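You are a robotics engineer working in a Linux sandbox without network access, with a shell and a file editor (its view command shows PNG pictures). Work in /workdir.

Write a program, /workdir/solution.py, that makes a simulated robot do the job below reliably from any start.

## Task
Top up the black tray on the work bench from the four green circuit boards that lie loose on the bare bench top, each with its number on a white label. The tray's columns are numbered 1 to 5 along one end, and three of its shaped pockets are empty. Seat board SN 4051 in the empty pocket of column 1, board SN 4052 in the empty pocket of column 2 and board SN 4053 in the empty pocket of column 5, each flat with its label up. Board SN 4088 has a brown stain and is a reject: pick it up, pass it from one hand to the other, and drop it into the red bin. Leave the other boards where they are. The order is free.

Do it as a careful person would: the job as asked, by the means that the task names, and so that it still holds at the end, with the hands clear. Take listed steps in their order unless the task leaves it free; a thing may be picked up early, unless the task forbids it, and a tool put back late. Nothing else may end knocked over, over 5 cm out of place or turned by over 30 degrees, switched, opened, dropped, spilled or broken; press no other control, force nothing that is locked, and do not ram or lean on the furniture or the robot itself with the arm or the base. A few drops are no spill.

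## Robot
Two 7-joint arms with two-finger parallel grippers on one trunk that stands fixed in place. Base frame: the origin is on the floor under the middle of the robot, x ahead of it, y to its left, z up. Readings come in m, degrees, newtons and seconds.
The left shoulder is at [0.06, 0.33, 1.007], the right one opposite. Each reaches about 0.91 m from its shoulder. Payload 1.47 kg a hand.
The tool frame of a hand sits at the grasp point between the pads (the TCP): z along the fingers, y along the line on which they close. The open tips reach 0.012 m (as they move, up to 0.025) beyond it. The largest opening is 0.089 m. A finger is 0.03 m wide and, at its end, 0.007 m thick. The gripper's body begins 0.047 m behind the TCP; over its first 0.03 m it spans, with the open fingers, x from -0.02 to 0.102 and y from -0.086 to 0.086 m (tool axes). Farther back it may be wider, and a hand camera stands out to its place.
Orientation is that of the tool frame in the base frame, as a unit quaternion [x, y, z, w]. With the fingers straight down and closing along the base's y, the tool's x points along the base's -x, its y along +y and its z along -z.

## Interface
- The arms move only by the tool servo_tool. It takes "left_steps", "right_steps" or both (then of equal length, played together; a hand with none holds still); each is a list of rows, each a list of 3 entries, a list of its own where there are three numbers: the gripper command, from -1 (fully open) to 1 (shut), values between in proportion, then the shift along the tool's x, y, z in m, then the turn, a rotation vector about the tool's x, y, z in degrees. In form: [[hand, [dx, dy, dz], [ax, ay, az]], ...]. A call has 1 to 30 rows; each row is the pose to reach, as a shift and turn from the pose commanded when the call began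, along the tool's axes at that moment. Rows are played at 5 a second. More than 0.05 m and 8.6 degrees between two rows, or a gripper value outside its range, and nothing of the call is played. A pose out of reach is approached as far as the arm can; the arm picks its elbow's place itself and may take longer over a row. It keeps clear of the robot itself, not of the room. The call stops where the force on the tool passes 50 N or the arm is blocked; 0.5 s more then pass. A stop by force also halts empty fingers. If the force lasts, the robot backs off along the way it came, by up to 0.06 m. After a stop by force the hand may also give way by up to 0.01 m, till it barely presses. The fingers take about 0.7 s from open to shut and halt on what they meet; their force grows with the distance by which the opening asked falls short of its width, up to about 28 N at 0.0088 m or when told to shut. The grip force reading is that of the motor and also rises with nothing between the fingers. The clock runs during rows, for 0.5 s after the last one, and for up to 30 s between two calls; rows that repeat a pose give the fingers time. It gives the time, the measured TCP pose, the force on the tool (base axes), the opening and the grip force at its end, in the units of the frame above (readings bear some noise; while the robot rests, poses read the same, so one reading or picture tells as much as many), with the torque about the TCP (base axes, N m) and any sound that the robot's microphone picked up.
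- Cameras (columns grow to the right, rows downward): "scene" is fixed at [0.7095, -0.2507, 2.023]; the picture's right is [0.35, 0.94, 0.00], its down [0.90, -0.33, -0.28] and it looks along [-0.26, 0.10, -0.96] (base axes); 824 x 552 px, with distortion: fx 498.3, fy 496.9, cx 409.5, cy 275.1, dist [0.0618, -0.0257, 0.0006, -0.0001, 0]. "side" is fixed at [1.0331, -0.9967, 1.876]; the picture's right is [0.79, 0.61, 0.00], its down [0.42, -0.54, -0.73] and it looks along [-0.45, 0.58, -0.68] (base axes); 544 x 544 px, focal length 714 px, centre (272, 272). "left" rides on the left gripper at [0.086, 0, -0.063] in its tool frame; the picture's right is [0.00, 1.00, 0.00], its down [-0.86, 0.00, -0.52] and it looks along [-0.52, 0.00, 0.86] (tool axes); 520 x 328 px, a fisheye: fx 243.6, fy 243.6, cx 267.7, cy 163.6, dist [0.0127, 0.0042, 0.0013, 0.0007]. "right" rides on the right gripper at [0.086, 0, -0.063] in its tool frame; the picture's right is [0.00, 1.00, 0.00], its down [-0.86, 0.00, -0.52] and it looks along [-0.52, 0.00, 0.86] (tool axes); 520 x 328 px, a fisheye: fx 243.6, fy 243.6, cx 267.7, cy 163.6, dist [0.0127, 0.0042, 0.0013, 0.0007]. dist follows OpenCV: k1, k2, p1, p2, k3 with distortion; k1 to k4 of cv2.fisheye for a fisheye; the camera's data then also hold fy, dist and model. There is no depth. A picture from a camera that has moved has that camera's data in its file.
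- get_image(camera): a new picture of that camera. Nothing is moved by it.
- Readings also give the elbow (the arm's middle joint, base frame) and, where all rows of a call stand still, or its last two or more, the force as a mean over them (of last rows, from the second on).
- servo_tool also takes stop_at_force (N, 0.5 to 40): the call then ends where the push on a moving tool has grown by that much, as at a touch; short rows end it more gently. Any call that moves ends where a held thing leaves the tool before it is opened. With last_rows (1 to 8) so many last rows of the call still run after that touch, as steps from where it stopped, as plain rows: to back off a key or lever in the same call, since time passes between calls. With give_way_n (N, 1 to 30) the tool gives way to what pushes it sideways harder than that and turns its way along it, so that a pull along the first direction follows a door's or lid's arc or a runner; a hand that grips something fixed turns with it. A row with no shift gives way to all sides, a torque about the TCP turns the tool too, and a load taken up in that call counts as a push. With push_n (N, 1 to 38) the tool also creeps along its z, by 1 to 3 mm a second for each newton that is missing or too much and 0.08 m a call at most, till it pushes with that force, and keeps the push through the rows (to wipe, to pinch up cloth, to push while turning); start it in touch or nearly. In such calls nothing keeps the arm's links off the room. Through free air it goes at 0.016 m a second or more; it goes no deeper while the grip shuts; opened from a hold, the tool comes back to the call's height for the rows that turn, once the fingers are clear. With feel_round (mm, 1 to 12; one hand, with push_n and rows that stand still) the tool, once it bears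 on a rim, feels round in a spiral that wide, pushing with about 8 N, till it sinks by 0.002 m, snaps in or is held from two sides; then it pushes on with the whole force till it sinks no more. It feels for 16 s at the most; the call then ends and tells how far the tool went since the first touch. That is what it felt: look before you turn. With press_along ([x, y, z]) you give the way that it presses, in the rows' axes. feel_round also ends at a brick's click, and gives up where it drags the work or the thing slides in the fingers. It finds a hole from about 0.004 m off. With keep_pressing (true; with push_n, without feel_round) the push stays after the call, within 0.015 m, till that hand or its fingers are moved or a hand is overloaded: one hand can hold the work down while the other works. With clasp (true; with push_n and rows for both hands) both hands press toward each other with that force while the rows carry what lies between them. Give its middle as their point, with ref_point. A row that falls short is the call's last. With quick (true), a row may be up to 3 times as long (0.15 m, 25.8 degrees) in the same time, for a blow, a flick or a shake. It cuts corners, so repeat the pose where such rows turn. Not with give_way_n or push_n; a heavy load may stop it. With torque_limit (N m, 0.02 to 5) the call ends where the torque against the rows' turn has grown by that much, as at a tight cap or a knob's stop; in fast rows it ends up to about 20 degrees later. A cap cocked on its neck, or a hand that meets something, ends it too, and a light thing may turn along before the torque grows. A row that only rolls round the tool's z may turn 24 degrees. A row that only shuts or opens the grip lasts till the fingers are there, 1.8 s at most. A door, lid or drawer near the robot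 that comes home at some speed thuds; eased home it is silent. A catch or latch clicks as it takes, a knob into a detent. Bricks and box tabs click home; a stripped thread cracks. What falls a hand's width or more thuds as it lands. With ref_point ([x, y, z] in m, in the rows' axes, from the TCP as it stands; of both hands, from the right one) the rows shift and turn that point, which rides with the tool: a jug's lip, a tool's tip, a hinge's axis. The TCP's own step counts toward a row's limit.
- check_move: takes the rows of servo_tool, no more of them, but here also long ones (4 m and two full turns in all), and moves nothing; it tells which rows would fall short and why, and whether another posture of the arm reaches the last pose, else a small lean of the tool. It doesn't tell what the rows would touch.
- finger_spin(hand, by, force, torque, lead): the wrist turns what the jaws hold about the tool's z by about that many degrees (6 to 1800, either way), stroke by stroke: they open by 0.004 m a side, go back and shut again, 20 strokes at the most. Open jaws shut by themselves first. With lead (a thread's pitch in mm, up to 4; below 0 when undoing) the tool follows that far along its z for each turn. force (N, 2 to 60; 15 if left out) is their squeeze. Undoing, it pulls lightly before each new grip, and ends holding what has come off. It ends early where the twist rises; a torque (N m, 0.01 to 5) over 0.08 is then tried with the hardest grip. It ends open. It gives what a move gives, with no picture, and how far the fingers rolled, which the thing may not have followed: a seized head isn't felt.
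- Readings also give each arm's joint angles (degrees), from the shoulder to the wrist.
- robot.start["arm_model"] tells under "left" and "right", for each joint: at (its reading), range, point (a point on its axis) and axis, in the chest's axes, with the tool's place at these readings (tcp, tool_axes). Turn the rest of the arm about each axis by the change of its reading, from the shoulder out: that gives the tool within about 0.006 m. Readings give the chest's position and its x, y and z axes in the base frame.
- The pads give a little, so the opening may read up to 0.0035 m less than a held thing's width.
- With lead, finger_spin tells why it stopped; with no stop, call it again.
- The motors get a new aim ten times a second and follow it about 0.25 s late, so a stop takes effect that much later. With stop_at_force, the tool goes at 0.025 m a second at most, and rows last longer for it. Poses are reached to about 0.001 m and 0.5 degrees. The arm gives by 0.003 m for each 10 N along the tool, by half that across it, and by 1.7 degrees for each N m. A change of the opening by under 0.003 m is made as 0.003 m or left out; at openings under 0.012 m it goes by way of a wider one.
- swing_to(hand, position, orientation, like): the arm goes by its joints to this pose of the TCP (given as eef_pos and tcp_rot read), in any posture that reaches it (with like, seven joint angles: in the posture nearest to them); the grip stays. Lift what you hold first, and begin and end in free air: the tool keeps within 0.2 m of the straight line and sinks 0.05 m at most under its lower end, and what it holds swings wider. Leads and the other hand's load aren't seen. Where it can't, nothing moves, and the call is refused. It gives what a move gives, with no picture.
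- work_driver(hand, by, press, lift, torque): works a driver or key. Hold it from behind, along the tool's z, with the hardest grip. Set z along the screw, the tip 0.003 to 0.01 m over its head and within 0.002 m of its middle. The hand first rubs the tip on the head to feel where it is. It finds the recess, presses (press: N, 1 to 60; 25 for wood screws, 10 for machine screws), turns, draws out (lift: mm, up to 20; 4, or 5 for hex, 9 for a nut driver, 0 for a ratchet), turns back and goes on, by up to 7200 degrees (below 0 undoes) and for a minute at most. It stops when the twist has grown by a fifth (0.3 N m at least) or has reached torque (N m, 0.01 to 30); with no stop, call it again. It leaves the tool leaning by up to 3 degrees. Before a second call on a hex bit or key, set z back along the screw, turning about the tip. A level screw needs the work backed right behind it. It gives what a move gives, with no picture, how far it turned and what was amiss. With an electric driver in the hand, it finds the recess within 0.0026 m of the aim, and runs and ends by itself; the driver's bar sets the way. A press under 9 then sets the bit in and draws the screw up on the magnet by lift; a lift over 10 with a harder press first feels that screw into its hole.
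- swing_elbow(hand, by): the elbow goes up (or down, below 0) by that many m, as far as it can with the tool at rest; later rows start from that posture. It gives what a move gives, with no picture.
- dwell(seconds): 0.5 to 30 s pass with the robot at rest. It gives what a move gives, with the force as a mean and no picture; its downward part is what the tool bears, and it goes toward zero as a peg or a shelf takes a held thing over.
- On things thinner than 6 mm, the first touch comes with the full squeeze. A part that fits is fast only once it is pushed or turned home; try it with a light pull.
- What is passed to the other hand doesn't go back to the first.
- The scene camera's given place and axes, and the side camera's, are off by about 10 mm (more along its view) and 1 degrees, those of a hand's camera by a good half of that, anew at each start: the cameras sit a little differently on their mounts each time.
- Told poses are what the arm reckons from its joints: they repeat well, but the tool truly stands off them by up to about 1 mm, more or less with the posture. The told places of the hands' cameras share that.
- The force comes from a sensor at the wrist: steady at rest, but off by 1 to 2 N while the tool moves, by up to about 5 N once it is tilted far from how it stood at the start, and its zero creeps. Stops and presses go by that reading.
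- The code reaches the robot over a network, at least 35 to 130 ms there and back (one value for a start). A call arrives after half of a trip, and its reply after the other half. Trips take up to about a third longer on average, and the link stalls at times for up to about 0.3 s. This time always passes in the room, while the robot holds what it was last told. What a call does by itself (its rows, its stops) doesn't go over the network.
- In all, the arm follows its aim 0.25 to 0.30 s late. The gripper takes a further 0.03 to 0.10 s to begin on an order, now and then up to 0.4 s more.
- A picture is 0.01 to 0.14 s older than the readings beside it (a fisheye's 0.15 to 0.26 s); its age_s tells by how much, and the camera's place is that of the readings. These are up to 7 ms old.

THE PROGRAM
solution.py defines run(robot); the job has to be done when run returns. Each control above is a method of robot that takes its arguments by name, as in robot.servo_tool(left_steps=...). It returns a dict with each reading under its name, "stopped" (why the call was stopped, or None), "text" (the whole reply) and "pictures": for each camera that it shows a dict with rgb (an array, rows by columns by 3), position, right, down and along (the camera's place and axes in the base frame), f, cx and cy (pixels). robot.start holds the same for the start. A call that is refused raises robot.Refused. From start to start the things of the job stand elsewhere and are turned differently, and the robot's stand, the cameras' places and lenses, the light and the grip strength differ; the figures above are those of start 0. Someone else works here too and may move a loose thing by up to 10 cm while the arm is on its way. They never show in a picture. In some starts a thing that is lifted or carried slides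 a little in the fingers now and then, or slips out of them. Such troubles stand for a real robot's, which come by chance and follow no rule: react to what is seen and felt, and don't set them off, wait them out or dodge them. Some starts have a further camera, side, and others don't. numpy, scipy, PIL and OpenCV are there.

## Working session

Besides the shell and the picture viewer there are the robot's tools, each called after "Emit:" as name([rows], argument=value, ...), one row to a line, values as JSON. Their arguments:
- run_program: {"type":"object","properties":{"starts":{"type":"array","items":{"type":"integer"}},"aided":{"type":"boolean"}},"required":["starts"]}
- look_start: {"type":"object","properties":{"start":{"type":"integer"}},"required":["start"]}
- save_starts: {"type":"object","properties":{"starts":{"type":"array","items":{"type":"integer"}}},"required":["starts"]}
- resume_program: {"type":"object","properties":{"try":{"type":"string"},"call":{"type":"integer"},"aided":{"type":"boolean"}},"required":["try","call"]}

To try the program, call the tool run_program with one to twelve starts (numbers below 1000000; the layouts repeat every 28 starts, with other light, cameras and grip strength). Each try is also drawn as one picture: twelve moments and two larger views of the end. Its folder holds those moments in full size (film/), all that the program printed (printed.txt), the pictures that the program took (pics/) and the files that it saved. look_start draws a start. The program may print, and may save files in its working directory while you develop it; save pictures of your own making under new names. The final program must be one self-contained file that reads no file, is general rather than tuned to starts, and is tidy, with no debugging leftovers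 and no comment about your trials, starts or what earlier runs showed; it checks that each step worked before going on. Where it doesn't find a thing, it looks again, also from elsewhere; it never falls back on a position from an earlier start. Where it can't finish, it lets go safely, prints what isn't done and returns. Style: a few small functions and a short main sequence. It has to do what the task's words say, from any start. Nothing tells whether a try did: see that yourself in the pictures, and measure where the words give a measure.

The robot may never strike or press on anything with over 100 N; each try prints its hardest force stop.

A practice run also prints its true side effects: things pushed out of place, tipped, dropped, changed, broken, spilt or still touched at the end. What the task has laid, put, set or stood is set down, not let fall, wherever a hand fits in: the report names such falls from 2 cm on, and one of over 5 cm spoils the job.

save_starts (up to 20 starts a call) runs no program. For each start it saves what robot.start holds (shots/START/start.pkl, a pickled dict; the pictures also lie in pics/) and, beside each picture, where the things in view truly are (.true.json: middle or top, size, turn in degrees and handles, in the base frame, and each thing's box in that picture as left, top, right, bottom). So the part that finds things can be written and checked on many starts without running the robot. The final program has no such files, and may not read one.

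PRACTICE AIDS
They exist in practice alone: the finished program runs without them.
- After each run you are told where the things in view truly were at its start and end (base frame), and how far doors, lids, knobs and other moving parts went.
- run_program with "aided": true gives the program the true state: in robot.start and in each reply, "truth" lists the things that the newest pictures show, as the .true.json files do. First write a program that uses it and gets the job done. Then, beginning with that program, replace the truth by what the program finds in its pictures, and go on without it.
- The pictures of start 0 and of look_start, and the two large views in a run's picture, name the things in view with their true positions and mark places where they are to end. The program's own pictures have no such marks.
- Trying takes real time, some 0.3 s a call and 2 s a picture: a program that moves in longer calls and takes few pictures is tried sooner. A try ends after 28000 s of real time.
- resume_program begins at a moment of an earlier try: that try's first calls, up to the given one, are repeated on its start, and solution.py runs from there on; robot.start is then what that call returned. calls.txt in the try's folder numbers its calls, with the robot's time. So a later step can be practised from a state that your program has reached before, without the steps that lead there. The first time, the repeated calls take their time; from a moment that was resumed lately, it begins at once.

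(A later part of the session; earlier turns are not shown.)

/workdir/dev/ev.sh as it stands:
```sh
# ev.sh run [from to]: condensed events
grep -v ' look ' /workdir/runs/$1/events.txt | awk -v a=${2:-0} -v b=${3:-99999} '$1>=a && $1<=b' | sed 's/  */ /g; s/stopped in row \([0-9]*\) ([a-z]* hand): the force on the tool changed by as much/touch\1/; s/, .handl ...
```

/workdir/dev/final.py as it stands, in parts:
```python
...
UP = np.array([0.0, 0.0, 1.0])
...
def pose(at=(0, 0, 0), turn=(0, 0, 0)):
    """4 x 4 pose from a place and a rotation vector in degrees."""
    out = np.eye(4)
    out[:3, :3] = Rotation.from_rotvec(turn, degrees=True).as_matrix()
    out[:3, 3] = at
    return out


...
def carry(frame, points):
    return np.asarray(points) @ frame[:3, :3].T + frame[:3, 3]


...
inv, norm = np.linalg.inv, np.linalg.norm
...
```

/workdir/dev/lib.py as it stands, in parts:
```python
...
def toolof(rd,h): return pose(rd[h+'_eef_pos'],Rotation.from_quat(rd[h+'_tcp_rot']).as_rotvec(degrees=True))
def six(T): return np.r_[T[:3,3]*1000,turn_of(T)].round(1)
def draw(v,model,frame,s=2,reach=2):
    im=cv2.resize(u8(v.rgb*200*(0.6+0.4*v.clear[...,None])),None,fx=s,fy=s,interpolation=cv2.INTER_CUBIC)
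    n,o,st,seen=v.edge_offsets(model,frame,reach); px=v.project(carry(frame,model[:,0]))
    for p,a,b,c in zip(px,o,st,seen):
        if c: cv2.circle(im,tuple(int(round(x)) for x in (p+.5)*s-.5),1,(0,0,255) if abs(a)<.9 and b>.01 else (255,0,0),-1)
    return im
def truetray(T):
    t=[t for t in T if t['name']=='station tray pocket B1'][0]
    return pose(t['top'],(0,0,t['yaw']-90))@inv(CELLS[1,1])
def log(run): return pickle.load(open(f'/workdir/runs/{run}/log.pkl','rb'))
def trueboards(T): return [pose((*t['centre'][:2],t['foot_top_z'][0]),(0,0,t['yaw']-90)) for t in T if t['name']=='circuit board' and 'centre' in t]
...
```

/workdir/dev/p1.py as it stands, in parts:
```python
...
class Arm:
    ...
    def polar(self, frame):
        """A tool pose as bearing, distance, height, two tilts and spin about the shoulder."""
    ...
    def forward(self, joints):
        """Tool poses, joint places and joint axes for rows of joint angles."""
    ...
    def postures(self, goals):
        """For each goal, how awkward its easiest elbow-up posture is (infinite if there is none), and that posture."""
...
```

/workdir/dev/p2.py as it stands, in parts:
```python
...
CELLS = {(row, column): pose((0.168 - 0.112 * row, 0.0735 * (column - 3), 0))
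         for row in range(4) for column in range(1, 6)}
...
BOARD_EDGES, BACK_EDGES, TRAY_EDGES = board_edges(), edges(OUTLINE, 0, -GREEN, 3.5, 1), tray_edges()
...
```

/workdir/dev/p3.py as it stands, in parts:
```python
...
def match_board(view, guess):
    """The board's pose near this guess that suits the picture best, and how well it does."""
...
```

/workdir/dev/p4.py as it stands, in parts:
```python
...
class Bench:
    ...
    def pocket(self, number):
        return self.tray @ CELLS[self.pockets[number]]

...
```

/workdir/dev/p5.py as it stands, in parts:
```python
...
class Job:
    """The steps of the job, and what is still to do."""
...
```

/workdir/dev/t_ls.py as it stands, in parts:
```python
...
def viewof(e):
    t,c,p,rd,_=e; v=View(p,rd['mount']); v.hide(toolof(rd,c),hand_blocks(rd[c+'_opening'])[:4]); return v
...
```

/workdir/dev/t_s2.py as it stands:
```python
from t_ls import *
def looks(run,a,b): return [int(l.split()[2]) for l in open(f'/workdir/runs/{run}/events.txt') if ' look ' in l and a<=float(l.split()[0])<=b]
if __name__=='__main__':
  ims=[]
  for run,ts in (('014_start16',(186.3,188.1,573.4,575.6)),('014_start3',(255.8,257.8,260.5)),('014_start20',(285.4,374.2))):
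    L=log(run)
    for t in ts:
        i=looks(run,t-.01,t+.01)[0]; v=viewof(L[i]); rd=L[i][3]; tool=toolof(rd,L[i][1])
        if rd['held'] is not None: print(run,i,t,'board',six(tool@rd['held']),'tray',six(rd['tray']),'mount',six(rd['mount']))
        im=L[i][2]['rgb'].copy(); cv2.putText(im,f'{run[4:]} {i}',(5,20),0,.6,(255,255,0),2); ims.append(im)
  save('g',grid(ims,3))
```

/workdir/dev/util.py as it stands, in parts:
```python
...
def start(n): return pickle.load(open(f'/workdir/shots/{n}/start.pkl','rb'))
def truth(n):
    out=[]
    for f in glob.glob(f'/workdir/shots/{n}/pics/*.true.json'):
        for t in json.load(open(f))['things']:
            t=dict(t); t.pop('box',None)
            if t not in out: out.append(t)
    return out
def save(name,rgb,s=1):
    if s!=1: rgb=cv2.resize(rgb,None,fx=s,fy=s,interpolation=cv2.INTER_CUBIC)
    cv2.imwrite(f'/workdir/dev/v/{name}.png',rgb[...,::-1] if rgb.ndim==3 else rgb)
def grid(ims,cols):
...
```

```bash
cd /workdir/dev && cat t_ls.py | head -12; cat util.py; cat > t_fl.py <<'E'
from t_s2 import *
ims=[]
for run in ('015_start103','015_start107','015_start108'):
    L=log(run)
    t=[float(l.split()[0]) for l in open(f'/workdir/runs/{run}/events.txt') if 'does not lie flat' in l][0]
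    for i in looks(run,t-6,t+.01)[-2:]:
        v=viewof(L[i]); rd=L[i][3]; tray=rd['tray']; pocket=tray@CELLS[0,5]
        if rd['held'] is None:
            for g in (pocket,pocket@pose(.008*UP)):
                b,s=match_board(v,g); print(run,i,six(inv(pocket)@b),round(s,2))
            ims.append(draw(v,BOARD_EDGES,b))
        else: ims.append(draw(v,BOARD_EDGES,toolof(rd,L[i][1])@rd['held']))
save('g',grid(ims,2))
E
python t_fl.py; sh ev.sh 015_start108 195 290
```

```text
from lib import *
import sys,re
def viewof(e):
    t,c,p,rd,_=e; v=View(p,rd['mount']); v.hide(toolof(rd,c),hand_blocks(rd[c+'_opening'])[:4]); return v
def ncc(view,board):
    cell=0.0015; green,light,cover=board_templates(cell,360,view.faces(board)); rim=len(cover[0])//2
    colours,seen=view.flat(board@pose(PCB*UP),(rim*cell,)*2,cell/2); colours=blur(colours*seen[...,None],1)[::2,::2]
    g=colours@GREEN/(blur(colours@LIGHT,6)+.1); l=colours@LIGHT
    return likeness([g],green,[cv2.dilate(cover[0],np.ones((9,9)))])[0,0], likeness([l],light,cover**4)[0,0]
if __name__=='__main__':
  run=sys.argv[1]; L=log(run); E=open(f'/workdir/runs/{run}/events.txt').read().split('\n')
  b=Bench(); b.pockets={'4051':(1,1),'4052':(1,2),'4053':(0,5)}
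import pickle, json, numpy as np, cv2, glob, os
def start(n): return pickle.load(open(f'/workdir/shots/{n}/start.pkl','rb'))
def truth(n):
    out=[]
    for f in glob.glob(f'/workdir/shots/{n}/pics/*.true.json'):
        for t in json.load(open(f))['things']:
            t=dict(t); t.pop('box',None)
            if t not in out: out.append(t)
    return out
def save(name,rgb,s=1):
    if s!=1: rgb=cv2.resize(rgb,None,fx=s,fy=s,interpolation=cv2.INTER_CUBIC)
    cv2.imwrite(f'/workdir/dev/v/{name}.png',rgb[...,::-1] if rgb.ndim==3 else rgb)
def grid(ims,cols):
    h=max(i.shape[0] for i in ims); w=max(i.shape[1] for i in ims)
    rows=(len(ims)+cols-1)//cols
    g=np.zeros((rows*h,cols*w,3),np.uint8)
    for k,i in enumerate(ims):
        if i.ndim==2: i=np.dstack([i]*3)
        g[k//cols*h:k//cols*h+i.shape[0],k%cols*w:k%cols*w+i.shape[1]]=i
    return g
015_start103 78 [ 2.6  5.7 -5.5 -4.2 -4.8 -2.5] 0.52
015_start103 78 [ 2.2  5.2 -4.4 -4.3 -4.2 -2.5] 0.53
015_start107 44 [ 0.9  6.2 -4.8 -5.5 -5.4 -3.9] 0.51
015_start107 44 [ 0.6  5.8 -4.4 -5.6 -5.3 -3.8] 0.51
015_start108 23 [ 1.9  2.9 -5.4 -1.8 -4.5 -1.4] 0.7
015_start108 23 [ 1.7  2.6 -4.7 -1.9 -4.  -1.4] 0.71
 195.0 opening right 0.0168 [0.1 0.3 0. ]
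 196.2 hold change [-1. -0.5 0.6 0.2 0. -0. ] share 0.85
 204.9 hold change [ 0.3 -2.1 0.7 0.3 0.6 0.2] share 0.8
 204.9 align [-0.8 -2.8 43. 0.7 0.9 -0.2]
 206.9 hold change [-0. -0.6 0.5 -0.1 0.4 0.1] share 0.79
 206.9 align [-0.6 0.3 25.8 0.2 0.2 0.3]
 211.9 TROUBLE board SN 4053 does not lie flat in its pocket ['seat', 'attempt']
 235.6 survey tray [ 666.5 -48.3 914.4 0.8 1.6 -180. ] bin [ 447.5 -393.3 883.4 0. 0. 24. ] boards [[573, 380, 36], [444, 482, 36]]
 242.9 loose [ 498. -195. 913.] [ 499.1 -195.5 913.1 -0.8 -1.1 179.2]
 254.3 read [0.54 0.34 0. 1.7 ]
 254.3 IDENT 4053 [ 497.4 -197.3 911.8 0.5 -0.2 179.6]
 254.3 DONE 4053
 271.0 loose [574. 381. 913.] [574.1 373.1 882.3 -1.1 -0.9 33.7]
 280.4 read [0. 1.15 1.17 2.59]
 280.4 IDENT 4051 [574.3 373.3 880.9 -0.3 -0.8 33.7]
 280.4 PICK left [574.3 373.3 880.9 -0.3 -0.8 33.7] 90/10 1.4 goal [ 56. -147. 8. -0. -0. -0.]
```

View /workdir/dev/v/g.png

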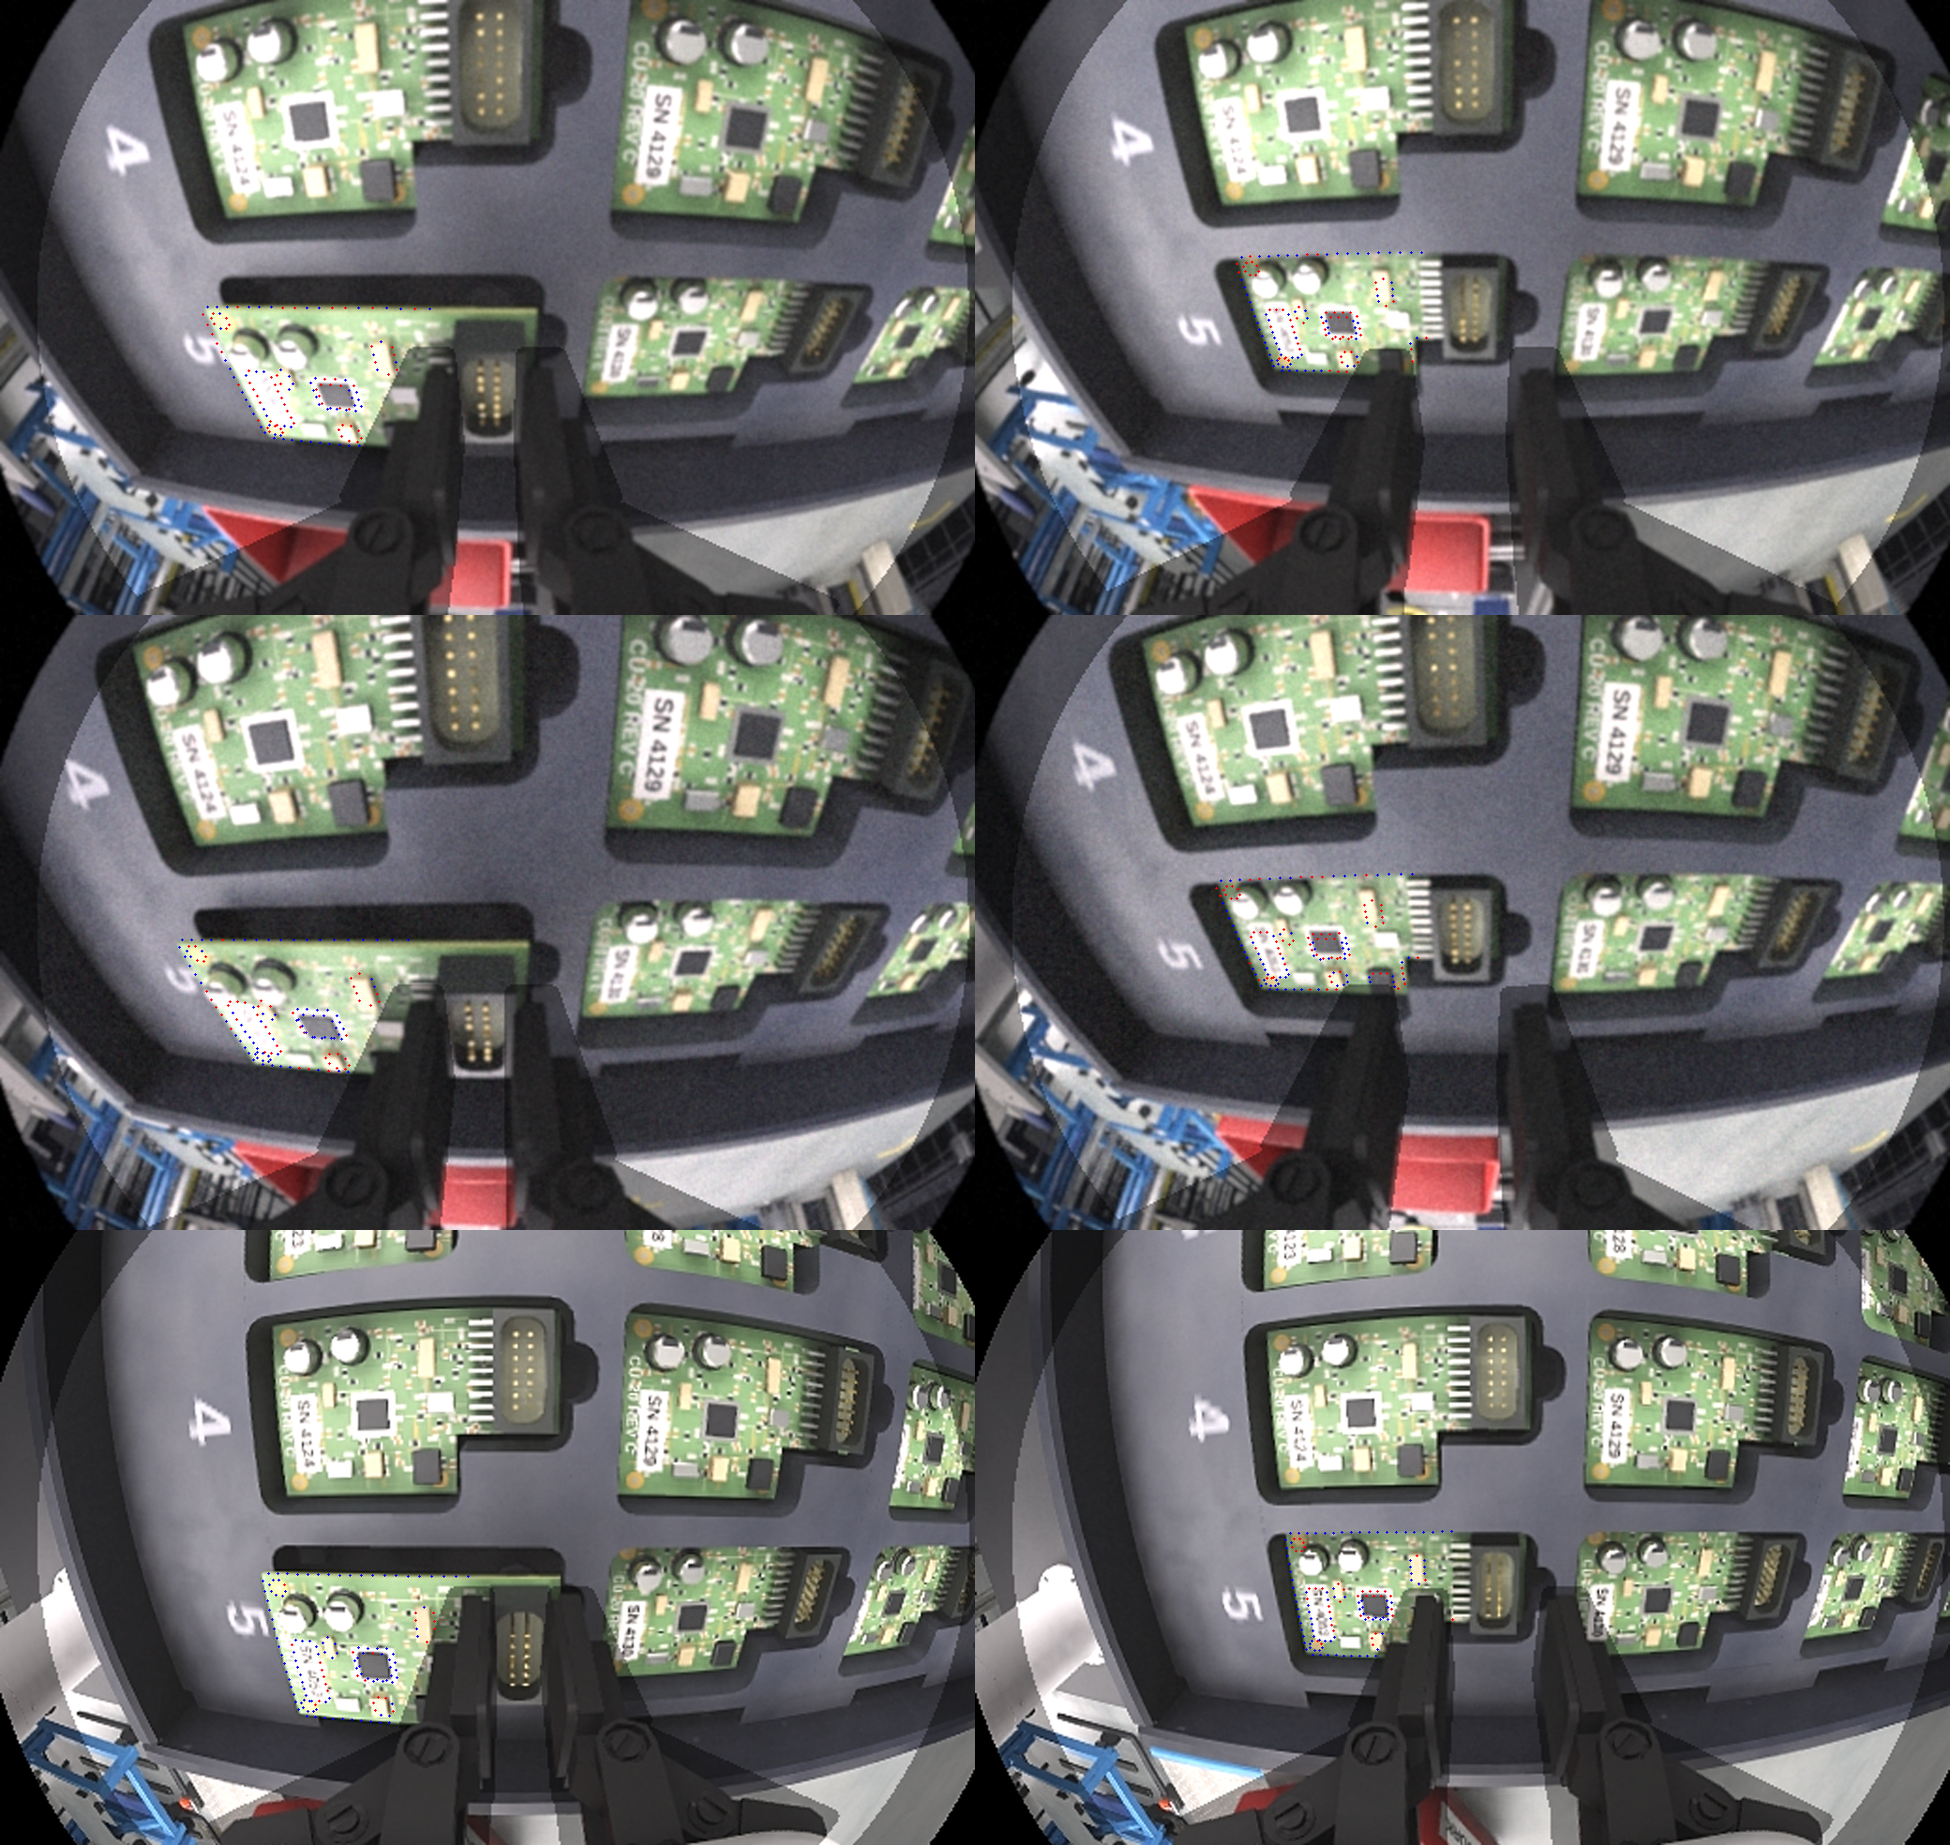

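```bash
cd /workdir && sh dev/ev.sh 015_start104 0 760 | cut -c1-210 | grep -v 'align\|hold change\|opening' | head -70; ls runs/015_start104 runs/015_start104/film
```

```text
 44.6 survey tray [ 534.2 397.8 910.5 -0.2 -0.4 -134.5] bin [606.2 46.8 879.5 0. 0. 44. ] boards [[226, 645, -68], [896, 278, -62], [142, 542, -140], [162, 421, -116]]
 53.5 loose [163. 422. 909.] [ 165. 420.7 879.8 -2.1 -1. -113.5]
 69.5 read [1.08 0. 0.79 2.37]
 69.5 IDENT 4052 [ 163.1 421.2 880.1 -0.2 -1.5 -113.6]
 69.5 PICK left [ 163.1 421.2 880.1 -0.2 -1.5 -113.6] 180/-10 3.4 goal [ 56. -73.5 8. 0. 0. 0. ]
 89.9 TROUBLE the board is not where it was expected ['fit_board', 'check_hold', 'pick']
 90.9 TROUBLE the board slipped out of the left hand ['travel', 'let_go', 'attempt', '<module>']
 90.9 STOP left ['travel', 'let_go', 'attempt'] stopped in row 1 (left hand): the held thing left the tool; the comman [ 0.3 -0.5 -0.3] [0.169 0.4558 0.943 ] []
 113.4 survey tray [ 534.5 396.2 910.1 -0.3 -0.5 -134.4] bin [606.5 45.2 879.1 0. 0. 44. ] boards [[226, 643, -68], [894, 279, -62], [144, 542, -140], [163, 419, -116]]
 123.4 loose [164. 421. 909.] [ 164.8 422.8 880. -2.8 -1.4 -113. ]
 137.7 read [1.17 0. 0.84 2.5 ]
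 137.7 IDENT 4052 [ 163.4 422.8 880. -1.2 -1.3 -113.4]
 137.7 PICK left [ 163.4 422.8 880. -1.2 -1.3 -113.4] 180/-10 3.5 goal [ 56. -73.5 8. -0. 0. -0. ]
 170.5 DONE 4052
 176.9 loose [163. 420. 910.] [ 146.3 543.3 880.4 -1.2 0.5 -136.3]
 188.1 read [2.36 2.2 2.04 0. ]
 188.1 IDENT 4088 [ 146.7 544.9 879.9 -0.3 0.3 -136.6]
 188.1 PICK left [ 146.7 544.9 879.9 -0.3 0.3 -136.6] 0/0 2.3 goal [150. 80.1 76.5 1.6 -45. 4.2]
 211.3 TROUBLE the board slipped out of the left hand ['travel', 'convey', 'hand_over']
 211.3 STOP left ['travel', 'convey', 'hand_over'] stopped in row 16 (left hand): the held thing left the tool; the comma [ 0.6 -0.1 0. ] [0.2566 0.4507 1.0145] []
 233.7 survey tray [ 535. 396.8 910.9 -0.1 -0.4 -134.4] bin [607. 45.8 879.9 0. 0. 44. ] boards [[227, 644, -68], [899, 279, -62], [211, 465, 153]]
 242.2 loose [229. 463. 910.] [216.6 467.8 881.3 1.1 -0.3 152.5]
 251.7 read [1.62 1.49 1.28 0. ]
 251.7 IDENT 4088 [215.2 467.9 879.9 0.5 0.7 153.1]
 251.7 PICK left [215.2 467.9 879.9 0.5 0.7 153.1] 0/0 2.5 goal [150.1 80.2 76.5 1.5 -44.8 4.3]
 311.5 PASSED
 337.4 DONE 4088
 343.3 loose [212. 466. 910.] None
 352.5 loose [899. 279. 910.] [898.3 278.6 882.7 -2.6 1.7 -65.1]
 361.9 TROUBLE the board is not where it was expected ['fit_board', 'identify']
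 386.4 survey tray [ 535.1 396.8 911.1 -0.2 -0.4 -134.4] bin [607.1 45.8 880.1 0. 0. 44. ] boards [[227, 644, -68], [996, 271, -56], [572, 11, 63]]
 405.4 loose [573. 11. 910.] [ 585.4 28.4 885.5 -2. 1.8 -120.9]
 419.1 loose [227. 644. 910.] [229.8 643.9 879.9 0.7 -1.6 -63.7]
 428.9 read [0. 0.8 0.83 2.56]
 428.9 IDENT 4051 [229.3 644.4 880. -0.1 -1.5 -63.4]
 428.9 SLIDE [229.3 644.4 880. -0.1 -1.5 -63.4] [197.5 612.6 880.1 0. 0. -63.4]
 451.4 STOP left ['slide', 'make_room'] stopped in row 13 (left hand): the force on the tool changed by as muc [-0.1 0.2 1.3] [0.236 0.6423 0.9099] []
 455.5 slid True
 464.2 loose [198. 613. 910.] [202.2 618. 882.6 2. -0.2 -63.9]
 475.0 read [0. 1.49 1.54 3.02]
 475.0 IDENT 4051 [202. 617.2 880. 0. -1.1 -63.9]
 475.0 PICK left [202. 617.2 880. 0. -1.1 -63.9] -90/0 2.2 goal [ 56. -147. 8. -0. -0. 0.]
 506.5 DONE 4051
 519.1 loose [997. 272. 910.] [998.6 270.8 880.9 -1. -0.8 -59.6]
 528.2 read [0.07 0. 0. 1.05]
 528.2 IDENT 4053 [999. 270.9 880.4 -0.6 -1. -59.6]
 528.2 SLIDE [999. 270.9 880.4 -0.6 -1. -59.6] [967.2 239.1 880.2 0. 0. -59.6]
 528.2 slid False
 528.2 TROUBLE the board cannot be taken where it lies ['handle', 'step', 'attempt', '<module>']
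 558.7 survey tray [ 535.5 397.2 910.7 0. -0.4 -134.4] bin [607.5 46.2 879.7 0. 0. 44. ] boards [[997, 272, -56], [573, 11, 63]]
 577.5 loose [573. 12. 910.] [ 584.7 29. 885.2 -0.6 -0.5 -120.7]
 598.8 loose [997. 273. 910.] [998.8 270.6 881.1 -0.7 -0.9 -59.5]
 608.3 STOP left ['reach', 'look_at', 'identify'] stopped in row 15 (left hand): the arm was blocked (forearm on somethi [-0.1 1. 1. ] [0.9176 0.2495 0.9694] []
 608.3 TROUBLE something is in the left hand's way ['reach', 'look_at', 'identify']
 635.1 survey tray [ 535.3 397.9 911. -0. -0.4 -134.7] bin [604.3 43.9 880. 0. 0. 44. ] boards [[998, 269, -56], [571, 12, 63]]
 644.7 loose [572. 12. 910.] [ 583.5 30.3 886.3 0.9 -3.7 -120.1]
 654.0 STOP left ['reach', 'look_at', 'step'] stopped in row 9 (left hand): the arm was blocked (upper arm on someth [0.2 0.9 1.1] [0.9038 0.3098 0.9867] []
 654.0 loose [999. 269. 910.] [998.6 270.7 880.9 -1.2 -1. -59.5]
 663.8 read [0.08 0.07 0. 1.08]
 663.8 IDENT 4053 [999. 270.8 880.6 -0.8 -0.7 -59.6]
 663.8 SLIDE [999. 270.8 880.6 -0.8 -0.7 -59.6] [967.2 239. 880. 0. 0. -59.5]
 663.8 slid False
 663.8 TROUBLE the board cannot be taken where it lies ['handle', 'step', 'attempt', '<module>']
 692.7 survey tray [ 534.9 398.5 910.8 0.1 -0.3 -134.5] bin [606.9 44.5 879.8 0. 0. 44. ] boards [[998, 271, -56], [572, 12, 63]]
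 712.0 loose [572. 13. 910.] [ 585.5 28.2 885.1 -0.9 -1.1 -120.8]
 734.3 loose [998. 271. 910.] [998.9 270.7 880.8 -0.4 -1.2 -59.5]
 743.0 STOP left ['reach', 'look_at', 'identify'] stopped in row 15 (left hand): the arm was blocked (forearm on somethi [0. 1.1 1.3] [0.917 0.2514 0.9655] []
 743.0 TROUBLE something is in the left hand's way ['reach', 'look_at', 'identify']
runs/015_start104:
calls.txt
events.txt
film
film.png
log.pkl
pics
printed.txt
solution.py

runs/015_start104/film:
00_0s.png
01_38s.png
02_87s.png
03_127s.png
04_207s.png
05_328s.png
06_494s.png
07_621s.png
08_754s.png
09_872s.png
10_1028s.png
11_1117s.png
```

View /workdir/runs/015_start104/film.png

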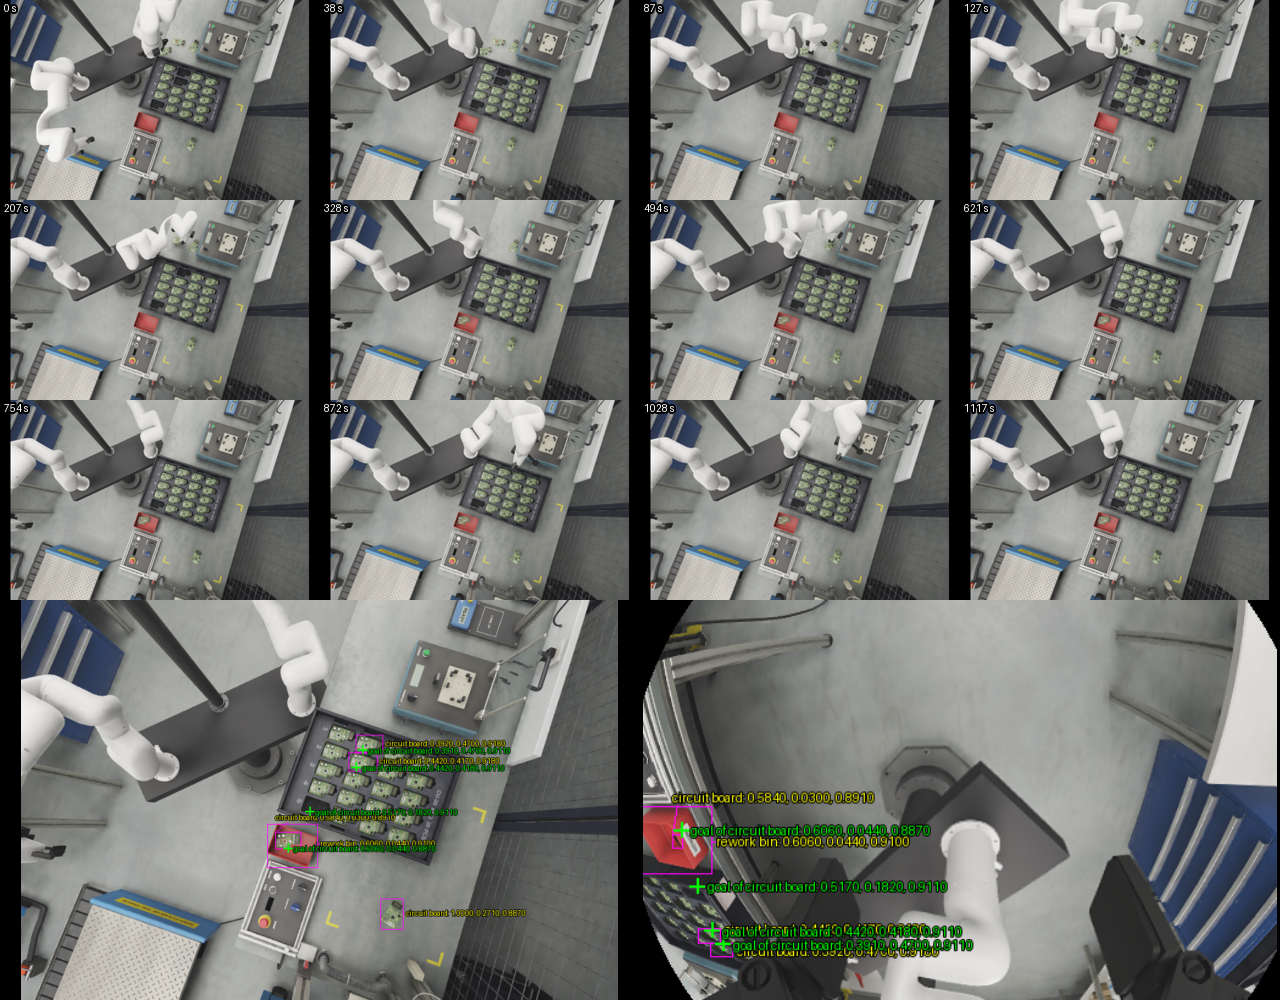

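```bash
cd /workdir/dev && cat > t_x.py <<'E'
from lib import *
class R: pass
r=R(); r.start=start(20); job=Job(r)
print(r.start['chest position'], r.start['chest axes'])
for a in job.arms:
    print(a.name, a.points, a.axes, np.degrees(a.limit), norm(np.array([.999,.271])-a.shoulder[:2]), sep='\n')
print(r.start['arm_model']['left'])
L=log('015_start104')
from t_s2 import looks
i=[i for i in looks('015_start104',545,560) if L[i][0]=='scene'][0]
save('g',L[i][2]['rgb'],1.6)
E
python t_x.py
```

```text
[0.0001, -0.0001, 1.0069] [[1.0, 0.0, 0.0], [0.0, 1.0, 0.0], [0.0, 0.0, 1.0]]
left
[[ 0.0601  0.3299  1.0069]
 [ 0.0601  0.3299  1.0069]
 [-0.0679  0.1862  1.2278]
 [-0.0326  0.2061  1.2612]
 [ 0.2013  0.3369  1.4881]
 [ 0.2013  0.3369  1.4881]
 [ 0.2656  0.3779  1.3913]]
[[ 0.      0.     -1.    ]
 [-0.7468  0.6651  0.    ]
 [ 0.4369  0.4906 -0.754 ]
 [-0.598   0.7846  0.164 ]
 [-0.7481 -0.4728 -0.4656]
 [-0.5351  0.8448  0.0019]
 [-0.0009 -0.0028  1.    ]]
[[-167.  167.]
 [-108.  110.]
 [-167.  167.]
 [   5.  173.]
 [-167.  167.]
 [ -87.  170.]
 [-167.  167.]]
0.940745672325948
right
[[ 0.0601 -0.3301  1.0069]
 [ 0.0601 -0.3301  1.0069]
 [-0.0337 -0.1667  1.2313]
 [ 0.0056 -0.1849  1.261 ]
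 [ 0.2607 -0.2939  1.4762]
 [ 0.2607 -0.2939  1.4762]
 [ 0.3273 -0.3304  1.3791]]
[[ 0.      0.      1.    ]
 [ 0.8672  0.498   0.    ]
 [-0.3203  0.5577  0.7658]
 [ 0.5808  0.7542 -0.3064]
 [ 0.7897 -0.4306  0.437 ]
 [ 0.479   0.8778 -0.0007]
 [-0.0011 -0.0002 -1.    ]]
[[-167.  167.]
 [-108.  110.]
 [-167.  167.]
 [   5.  173.]
 [-167.  167.]
 [ -87.  170.]
 [-167.  167.]]
1.1148338082422868
{'at': [-48.31, -41.06, 14.45, 101.99, 10.56, 117.62, 147.53], 'range': [[-175.0, 175.0], [-116.0, 118.0], [-175.0, 175.0], [-3.0, 181.0], [-175.0, 175.0], [-95.0, 178.0], [-175.0, 175.0]], 'point': [[0.06, 0.33, 0.0], [0.06, 0.33, 0.0], [-0.068, 0.1863, 0.2209], [-0.0327, 0.2062, 0.2543], [0.2012, 0.337, 0.4812], [0.2012, 0.337, 0.4812], [0.2655, 0.378, 0.3844]], 'axis': [[0.0, 0.0, -1.0], [-0.7468, 0.6651, 0.0], [0.4369, 0.4906, -0.754], [-0.598, 0.7846, 0.164], [-0.7481, -0.4728, -0.4656], [-0.5351, 0.8448, 0.0019], [-0.0009, -0.0028, 1.0]], 'slides': [False, False, False, False, False, False, False], 'tcp': [0.2656, 0.3784, 0.2346], 'tool_axes': [[-1.0, 0.0021, -0.0009], [0.0021, 1.0, 0.0028], [0.0009, 0.0028, -1.0]]}
```

View /workdir/dev/v/g.png

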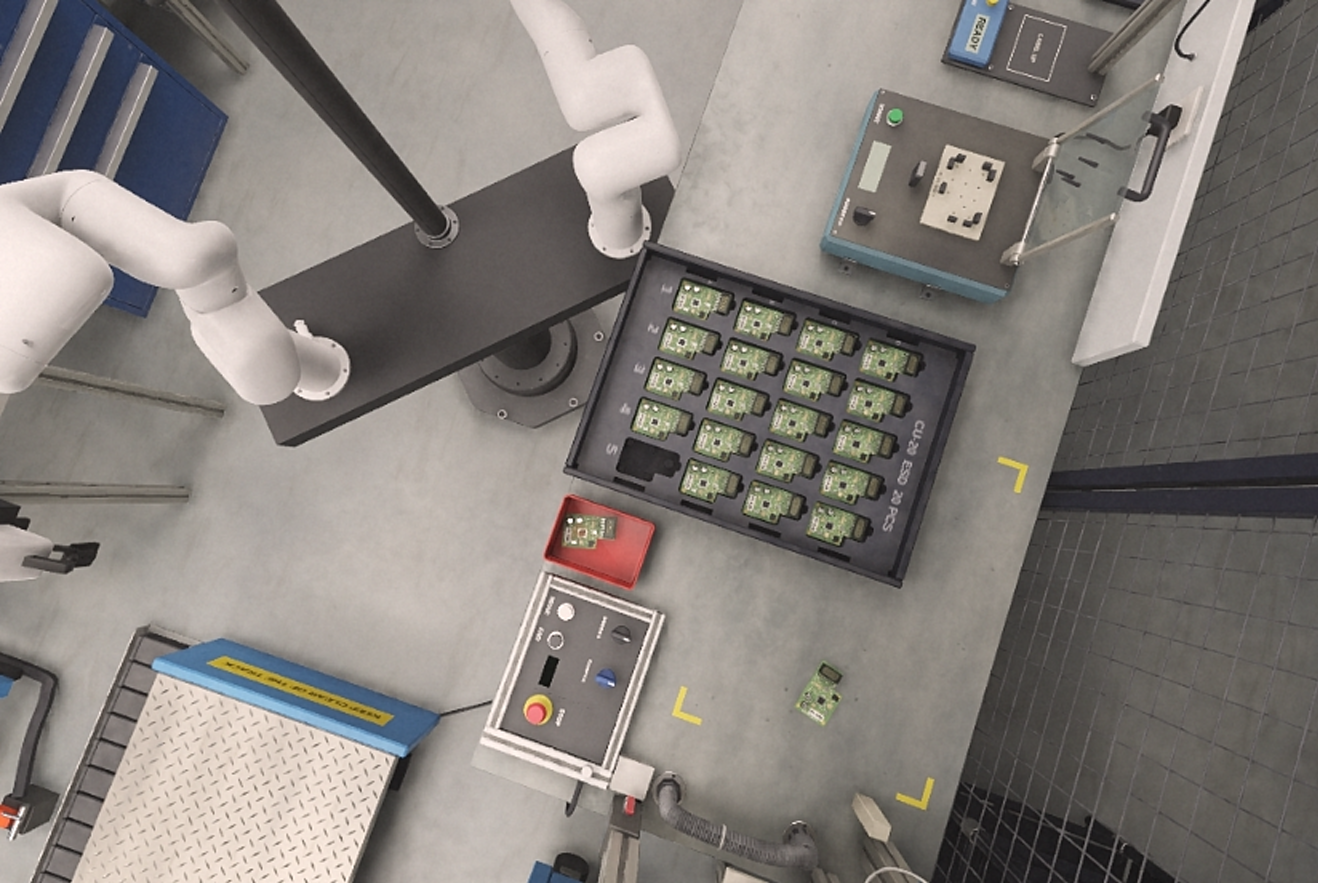

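```bash
cd /workdir/dev && cat > t_el.py <<'E'
from lib import *
class R: pass
rows=[]
for run in sorted(glob.glob('/workdir/runs/015_*'))+sorted(glob.glob('/workdir/runs/014_*')):
    run=os.path.basename(run); n=int(run.split('start')[1]); r=R(); r.start=start(n%28); job=Job(r)
    for i,e in enumerate(log(run)):
        if e[0]=='scene': continue
        arm=job.arms[e[1]=='right']; rd=e[3]; tool=toolof(rd,e[1]); q=np.array(rd[e[1]+'_joint angles'])
        c,p=arm.postures([tool]); pl=arm.forward(np.radians([p[0],q]))[1]
        rows.append((run[4:],i,e[1][0],arm.polar(tool)[1],pl[0,3,2],pl[1,3,2],rd[e[1]+'_elbow'][2],pl[1,4,2],c[0],q))
rows.sort(key=lambda r:r[5])
for r in rows[:25]: print(r[:3],np.round(r[3:9],3),r[9])
d=np.array([r[4]-r[5] for r in rows]); print(np.percentile(d,[0,5,50,95,99,100]))
E
python t_el.py; grep -l blocked ../runs/01[345]*/events.txt; nproc
cat > t_far.py <<'E'
from lib import *
class R: pass
for n in range(28):
    r=R(); r.start=start(n); job=Job(r); T=truth(n); tray=truetray(T)
    boards=sorted([x for x in trueboards(T) if x[2,3]<.89],key=lambda x:carry(inv(tray),x[:3,3])[1])
    print(n,[ (tuple((carry(inv(tray),b[:3,3])[:2]*100).round().astype(int).tolist()), round(min(a.polar(b)[1] for a in job.arms),2).item()) for b in boards])
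E
python t_far.py
```

```text
('start104', 59, 'l') [0.86  1.098 1.049 1.05  1.066 0.273] [-16.3  79.   75.   41.  -93.2  48.2  31.8]
('start104', 80, 'l') [0.861 1.097 1.05  1.05  1.067 0.296] [-16.1  79.   75.2  40.8 -93.6  48.4  31.5]
('start104', 85, 'l') [0.86  1.101 1.05  1.05  1.071 0.262] [-16.7  79.3  77.4  41.4 -95.1  49.   31.5]
('start104', 77, 'l') [0.36  1.28  1.053 1.053 1.278 0.054] [-91.   88.5 137.  129.5 -61.7 109.4  22.7]
('start104', 87, 'l') [0.359 1.28  1.054 1.054 1.278 0.058] [-91.6  88.3 136.8 129.5 -61.1 109.   22.5]
('start104', 58, 'l') [0.844 1.118 1.055 1.055 1.107 0.422] [-25.8  80.8  91.1  41.4 -77.9  52.9  -9.9]
('start111', 34, 'r') [0.522 1.254 1.061 1.061 1.173 0.215] [121.4 -82.4 -72.8  84.3 -39.8  97.7 -72. ]
('start104', 71, 'l') [0.835 1.154 1.065 1.065 1.114 0.031] [ -26.9   78.4   89.2   55.6 -104.3   56.9   35.5]
('start104', 75, 'l') [0.836 1.152 1.065 1.065 1.115 0.03 ] [ -26.1   78.4   89.2   54.2 -103.7   57.    34.5]
('start104', 63, 'l') [0.836 1.152 1.066 1.066 1.114 0.032] [ -26.1   78.2   88.7   54.3 -103.7   56.7   34.6]
('start104', 54, 'l') [0.835 1.153 1.067 1.067 1.114 0.027] [ -26.6   77.9   88.2   54.8 -102.8   56.5   34.6]
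('start104', 67, 'l') [0.835 1.153 1.067 1.067 1.115 0.03 ] [ -26.6   77.8   88.3   55.  -103.2   56.5   35.1]
('start3', 42, 'r') [0.498 1.254 1.072 1.072 1.174 0.202] [132.7 -79.8 -75.4  85.  -34.6 100.3 -80.8]
('start102', 30, 'r') [0.522 1.258 1.072 1.072 1.172 0.221] [121.4 -79.7 -75.6  87.4 -36.7  93.  -70.8]
('start106', 30, 'r') [0.494 1.257 1.076 1.077 1.182 0.194] [131.5 -78.9 -75.   84.9 -35.  101.6 -80. ]
('start104', 50, 'l') [0.861 1.096 1.077 1.077 1.065 0.302] [ -9.6  68.5  39.6  42.2 -57.2  35.8  28.1]
('start104', 79, 'l') [0.837 1.15  1.078 1.079 1.115 0.031] [-25.2  74.2  80.6  53.5 -95.7  53.   35. ]
('start104', 84, 'l') [0.838 1.149 1.083 1.083 1.115 0.035] [-24.5  72.8  77.5  53.  -93.3  51.7  35.3]
('start104', 28, 'l') [0.231 1.234 1.096 1.096 1.186 0.368] [-99.9 -79.5  46.3 156.4  45.3  95.6  70.3]
('start104', 27, 'l') [0.231 1.236 1.1   1.1   1.183 0.384] [-100.1  -78.6   46.8  156.6   45.6   95.5   70. ]
('start20', 6, 'l') [0.115 1.126 1.106 1.106 1.286 0.002] [ -5.6 -80.4 -12.5 151.4 -12.6 108.3  36.1]
('start104', 69, 'l') [0.325 1.224 1.112 1.112 1.249 0.114] [-97.6  77.5 144.2 149.1 -66.6 100.4  82.3]
('start9', 11, 'r') [0.642 1.113 1.117 1.117 1.229   inf] [  13.4   59.7   32.9   26.4  -21.5  106.6 -151.1]
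('start104', 6, 'l') [0.117 1.126 1.122 1.122 1.282 0.   ] [-23.1 -77.4  -6.5 152.8  -6.5 104.7  21.7]
('start107', 51, 'r') [0.819 1.119 1.123 1.123 1.102 0.198] [ 46.6  56.9   2.8  49.4 -35.7  44.9  56.1]
[-0.0403 -0.0001  0.0009  0.0625  0.146   0.227 ]
../runs/015_start104/events.txt
2
0 [((20, -51), 0.41), ((13, -38), 0.48), ((24, -27), 0.42), ((-8, 34), 0.7)]
1 [((28, -64), 0.43), ((7, -42), 0.56), ((10, -28), 0.54), ((-5, 41), 0.69)]
2 [((24, -48), 0.37), ((8, -47), 0.53), ((10, -34), 0.51), ((-13, 40), 0.75)]
3 [((18, -62), 0.48), ((9, -43), 0.52), ((8, -30), 0.54), ((0, 36), 0.62)]
4 [((13, -61), 0.56), ((10, -50), 0.56), ((15, -29), 0.53), ((1, 28), 0.65)]
5 [((14, -51), 0.41), ((18, -39), 0.39), ((7, -32), 0.51), ((-8, 31), 0.66)]
6 [((13, -45), 0.48), ((8, -35), 0.55), ((23, -30), 0.44), ((-2, 39), 0.67)]
7 [((19, -62), 0.46), ((10, -45), 0.5), ((11, -31), 0.52), ((-9, 32), 0.7)]
8 [((15, -57), 0.46), ((11, -42), 0.5), ((6, -28), 0.58), ((-13, 28), 0.74)]
9 [((22, -60), 0.41), ((14, -46), 0.47), ((18, -29), 0.47), ((-15, 33), 0.77)]
10 [((12, -50), 0.5), ((24, -45), 0.37), ((10, -35), 0.51), ((-14, 28), 0.75)]
11 [((6, -50), 0.6), ((7, -33), 0.6), ((25, -31), 0.43), ((-8, 28), 0.74)]
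12 [((23, -59), 0.39), ((13, -43), 0.48), ((24, -42), 0.37), ((-6, 32), 0.68)]
13 [((20, -44), 0.43), ((9, -42), 0.53), ((8, -30), 0.52), ((-11, 44), 0.72)]
14 [((23, -62), 0.45), ((8, -38), 0.53), ((18, -30), 0.43), ((-9, 42), 0.71)]
15 [((13, -54), 0.48), ((9, -41), 0.53), ((24, -28), 0.45), ((-1, 36), 0.67)]
16 [((14, -54), 0.47), ((13, -38), 0.48), ((20, -27), 0.46), ((1, 53), 0.69)]
17 [((18, -59), 0.46), ((12, -44), 0.48), ((7, -28), 0.55), ((-1, 28), 0.61)]
18 [((21, -62), 0.47), ((22, -48), 0.44), ((11, -31), 0.57), ((-3, 33), 0.7)]
19 [((15, -48), 0.46), ((7, -31), 0.58), ((19, -31), 0.48), ((-11, 38), 0.76)]
20 [((5, -39), 0.36), ((18, -38), 0.23), ((25, -28), 0.14), ((-17, 34), 0.84)]
21 [((11, -61), 0.56), ((7, -38), 0.54), ((23, -29), 0.38), ((-11, 29), 0.71)]
22 [((23, -49), 0.37), ((11, -35), 0.51), ((23, -30), 0.42), ((-11, 41), 0.76)]
23 [((25, -48), 0.42), ((7, -34), 0.59), ((18, -30), 0.49), ((-8, 33), 0.74)]
24 [((22, -52), 0.41), ((9, -42), 0.52), ((15, -26), 0.47), ((-7, 38), 0.69)]
25 [((3, -54), 0.58), ((25, -28), 0.39), ((15, -28), 0.49), ((0, 42), 0.64)]
26 [((18, -60), 0.46), ((10, -39), 0.5), ((22, -38), 0.39), ((-11, 37), 0.73)]
27 [((25, -56), 0.42), ((23, -43), 0.43), ((9, -41), 0.57), ((-11, 34), 0.79)]
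```

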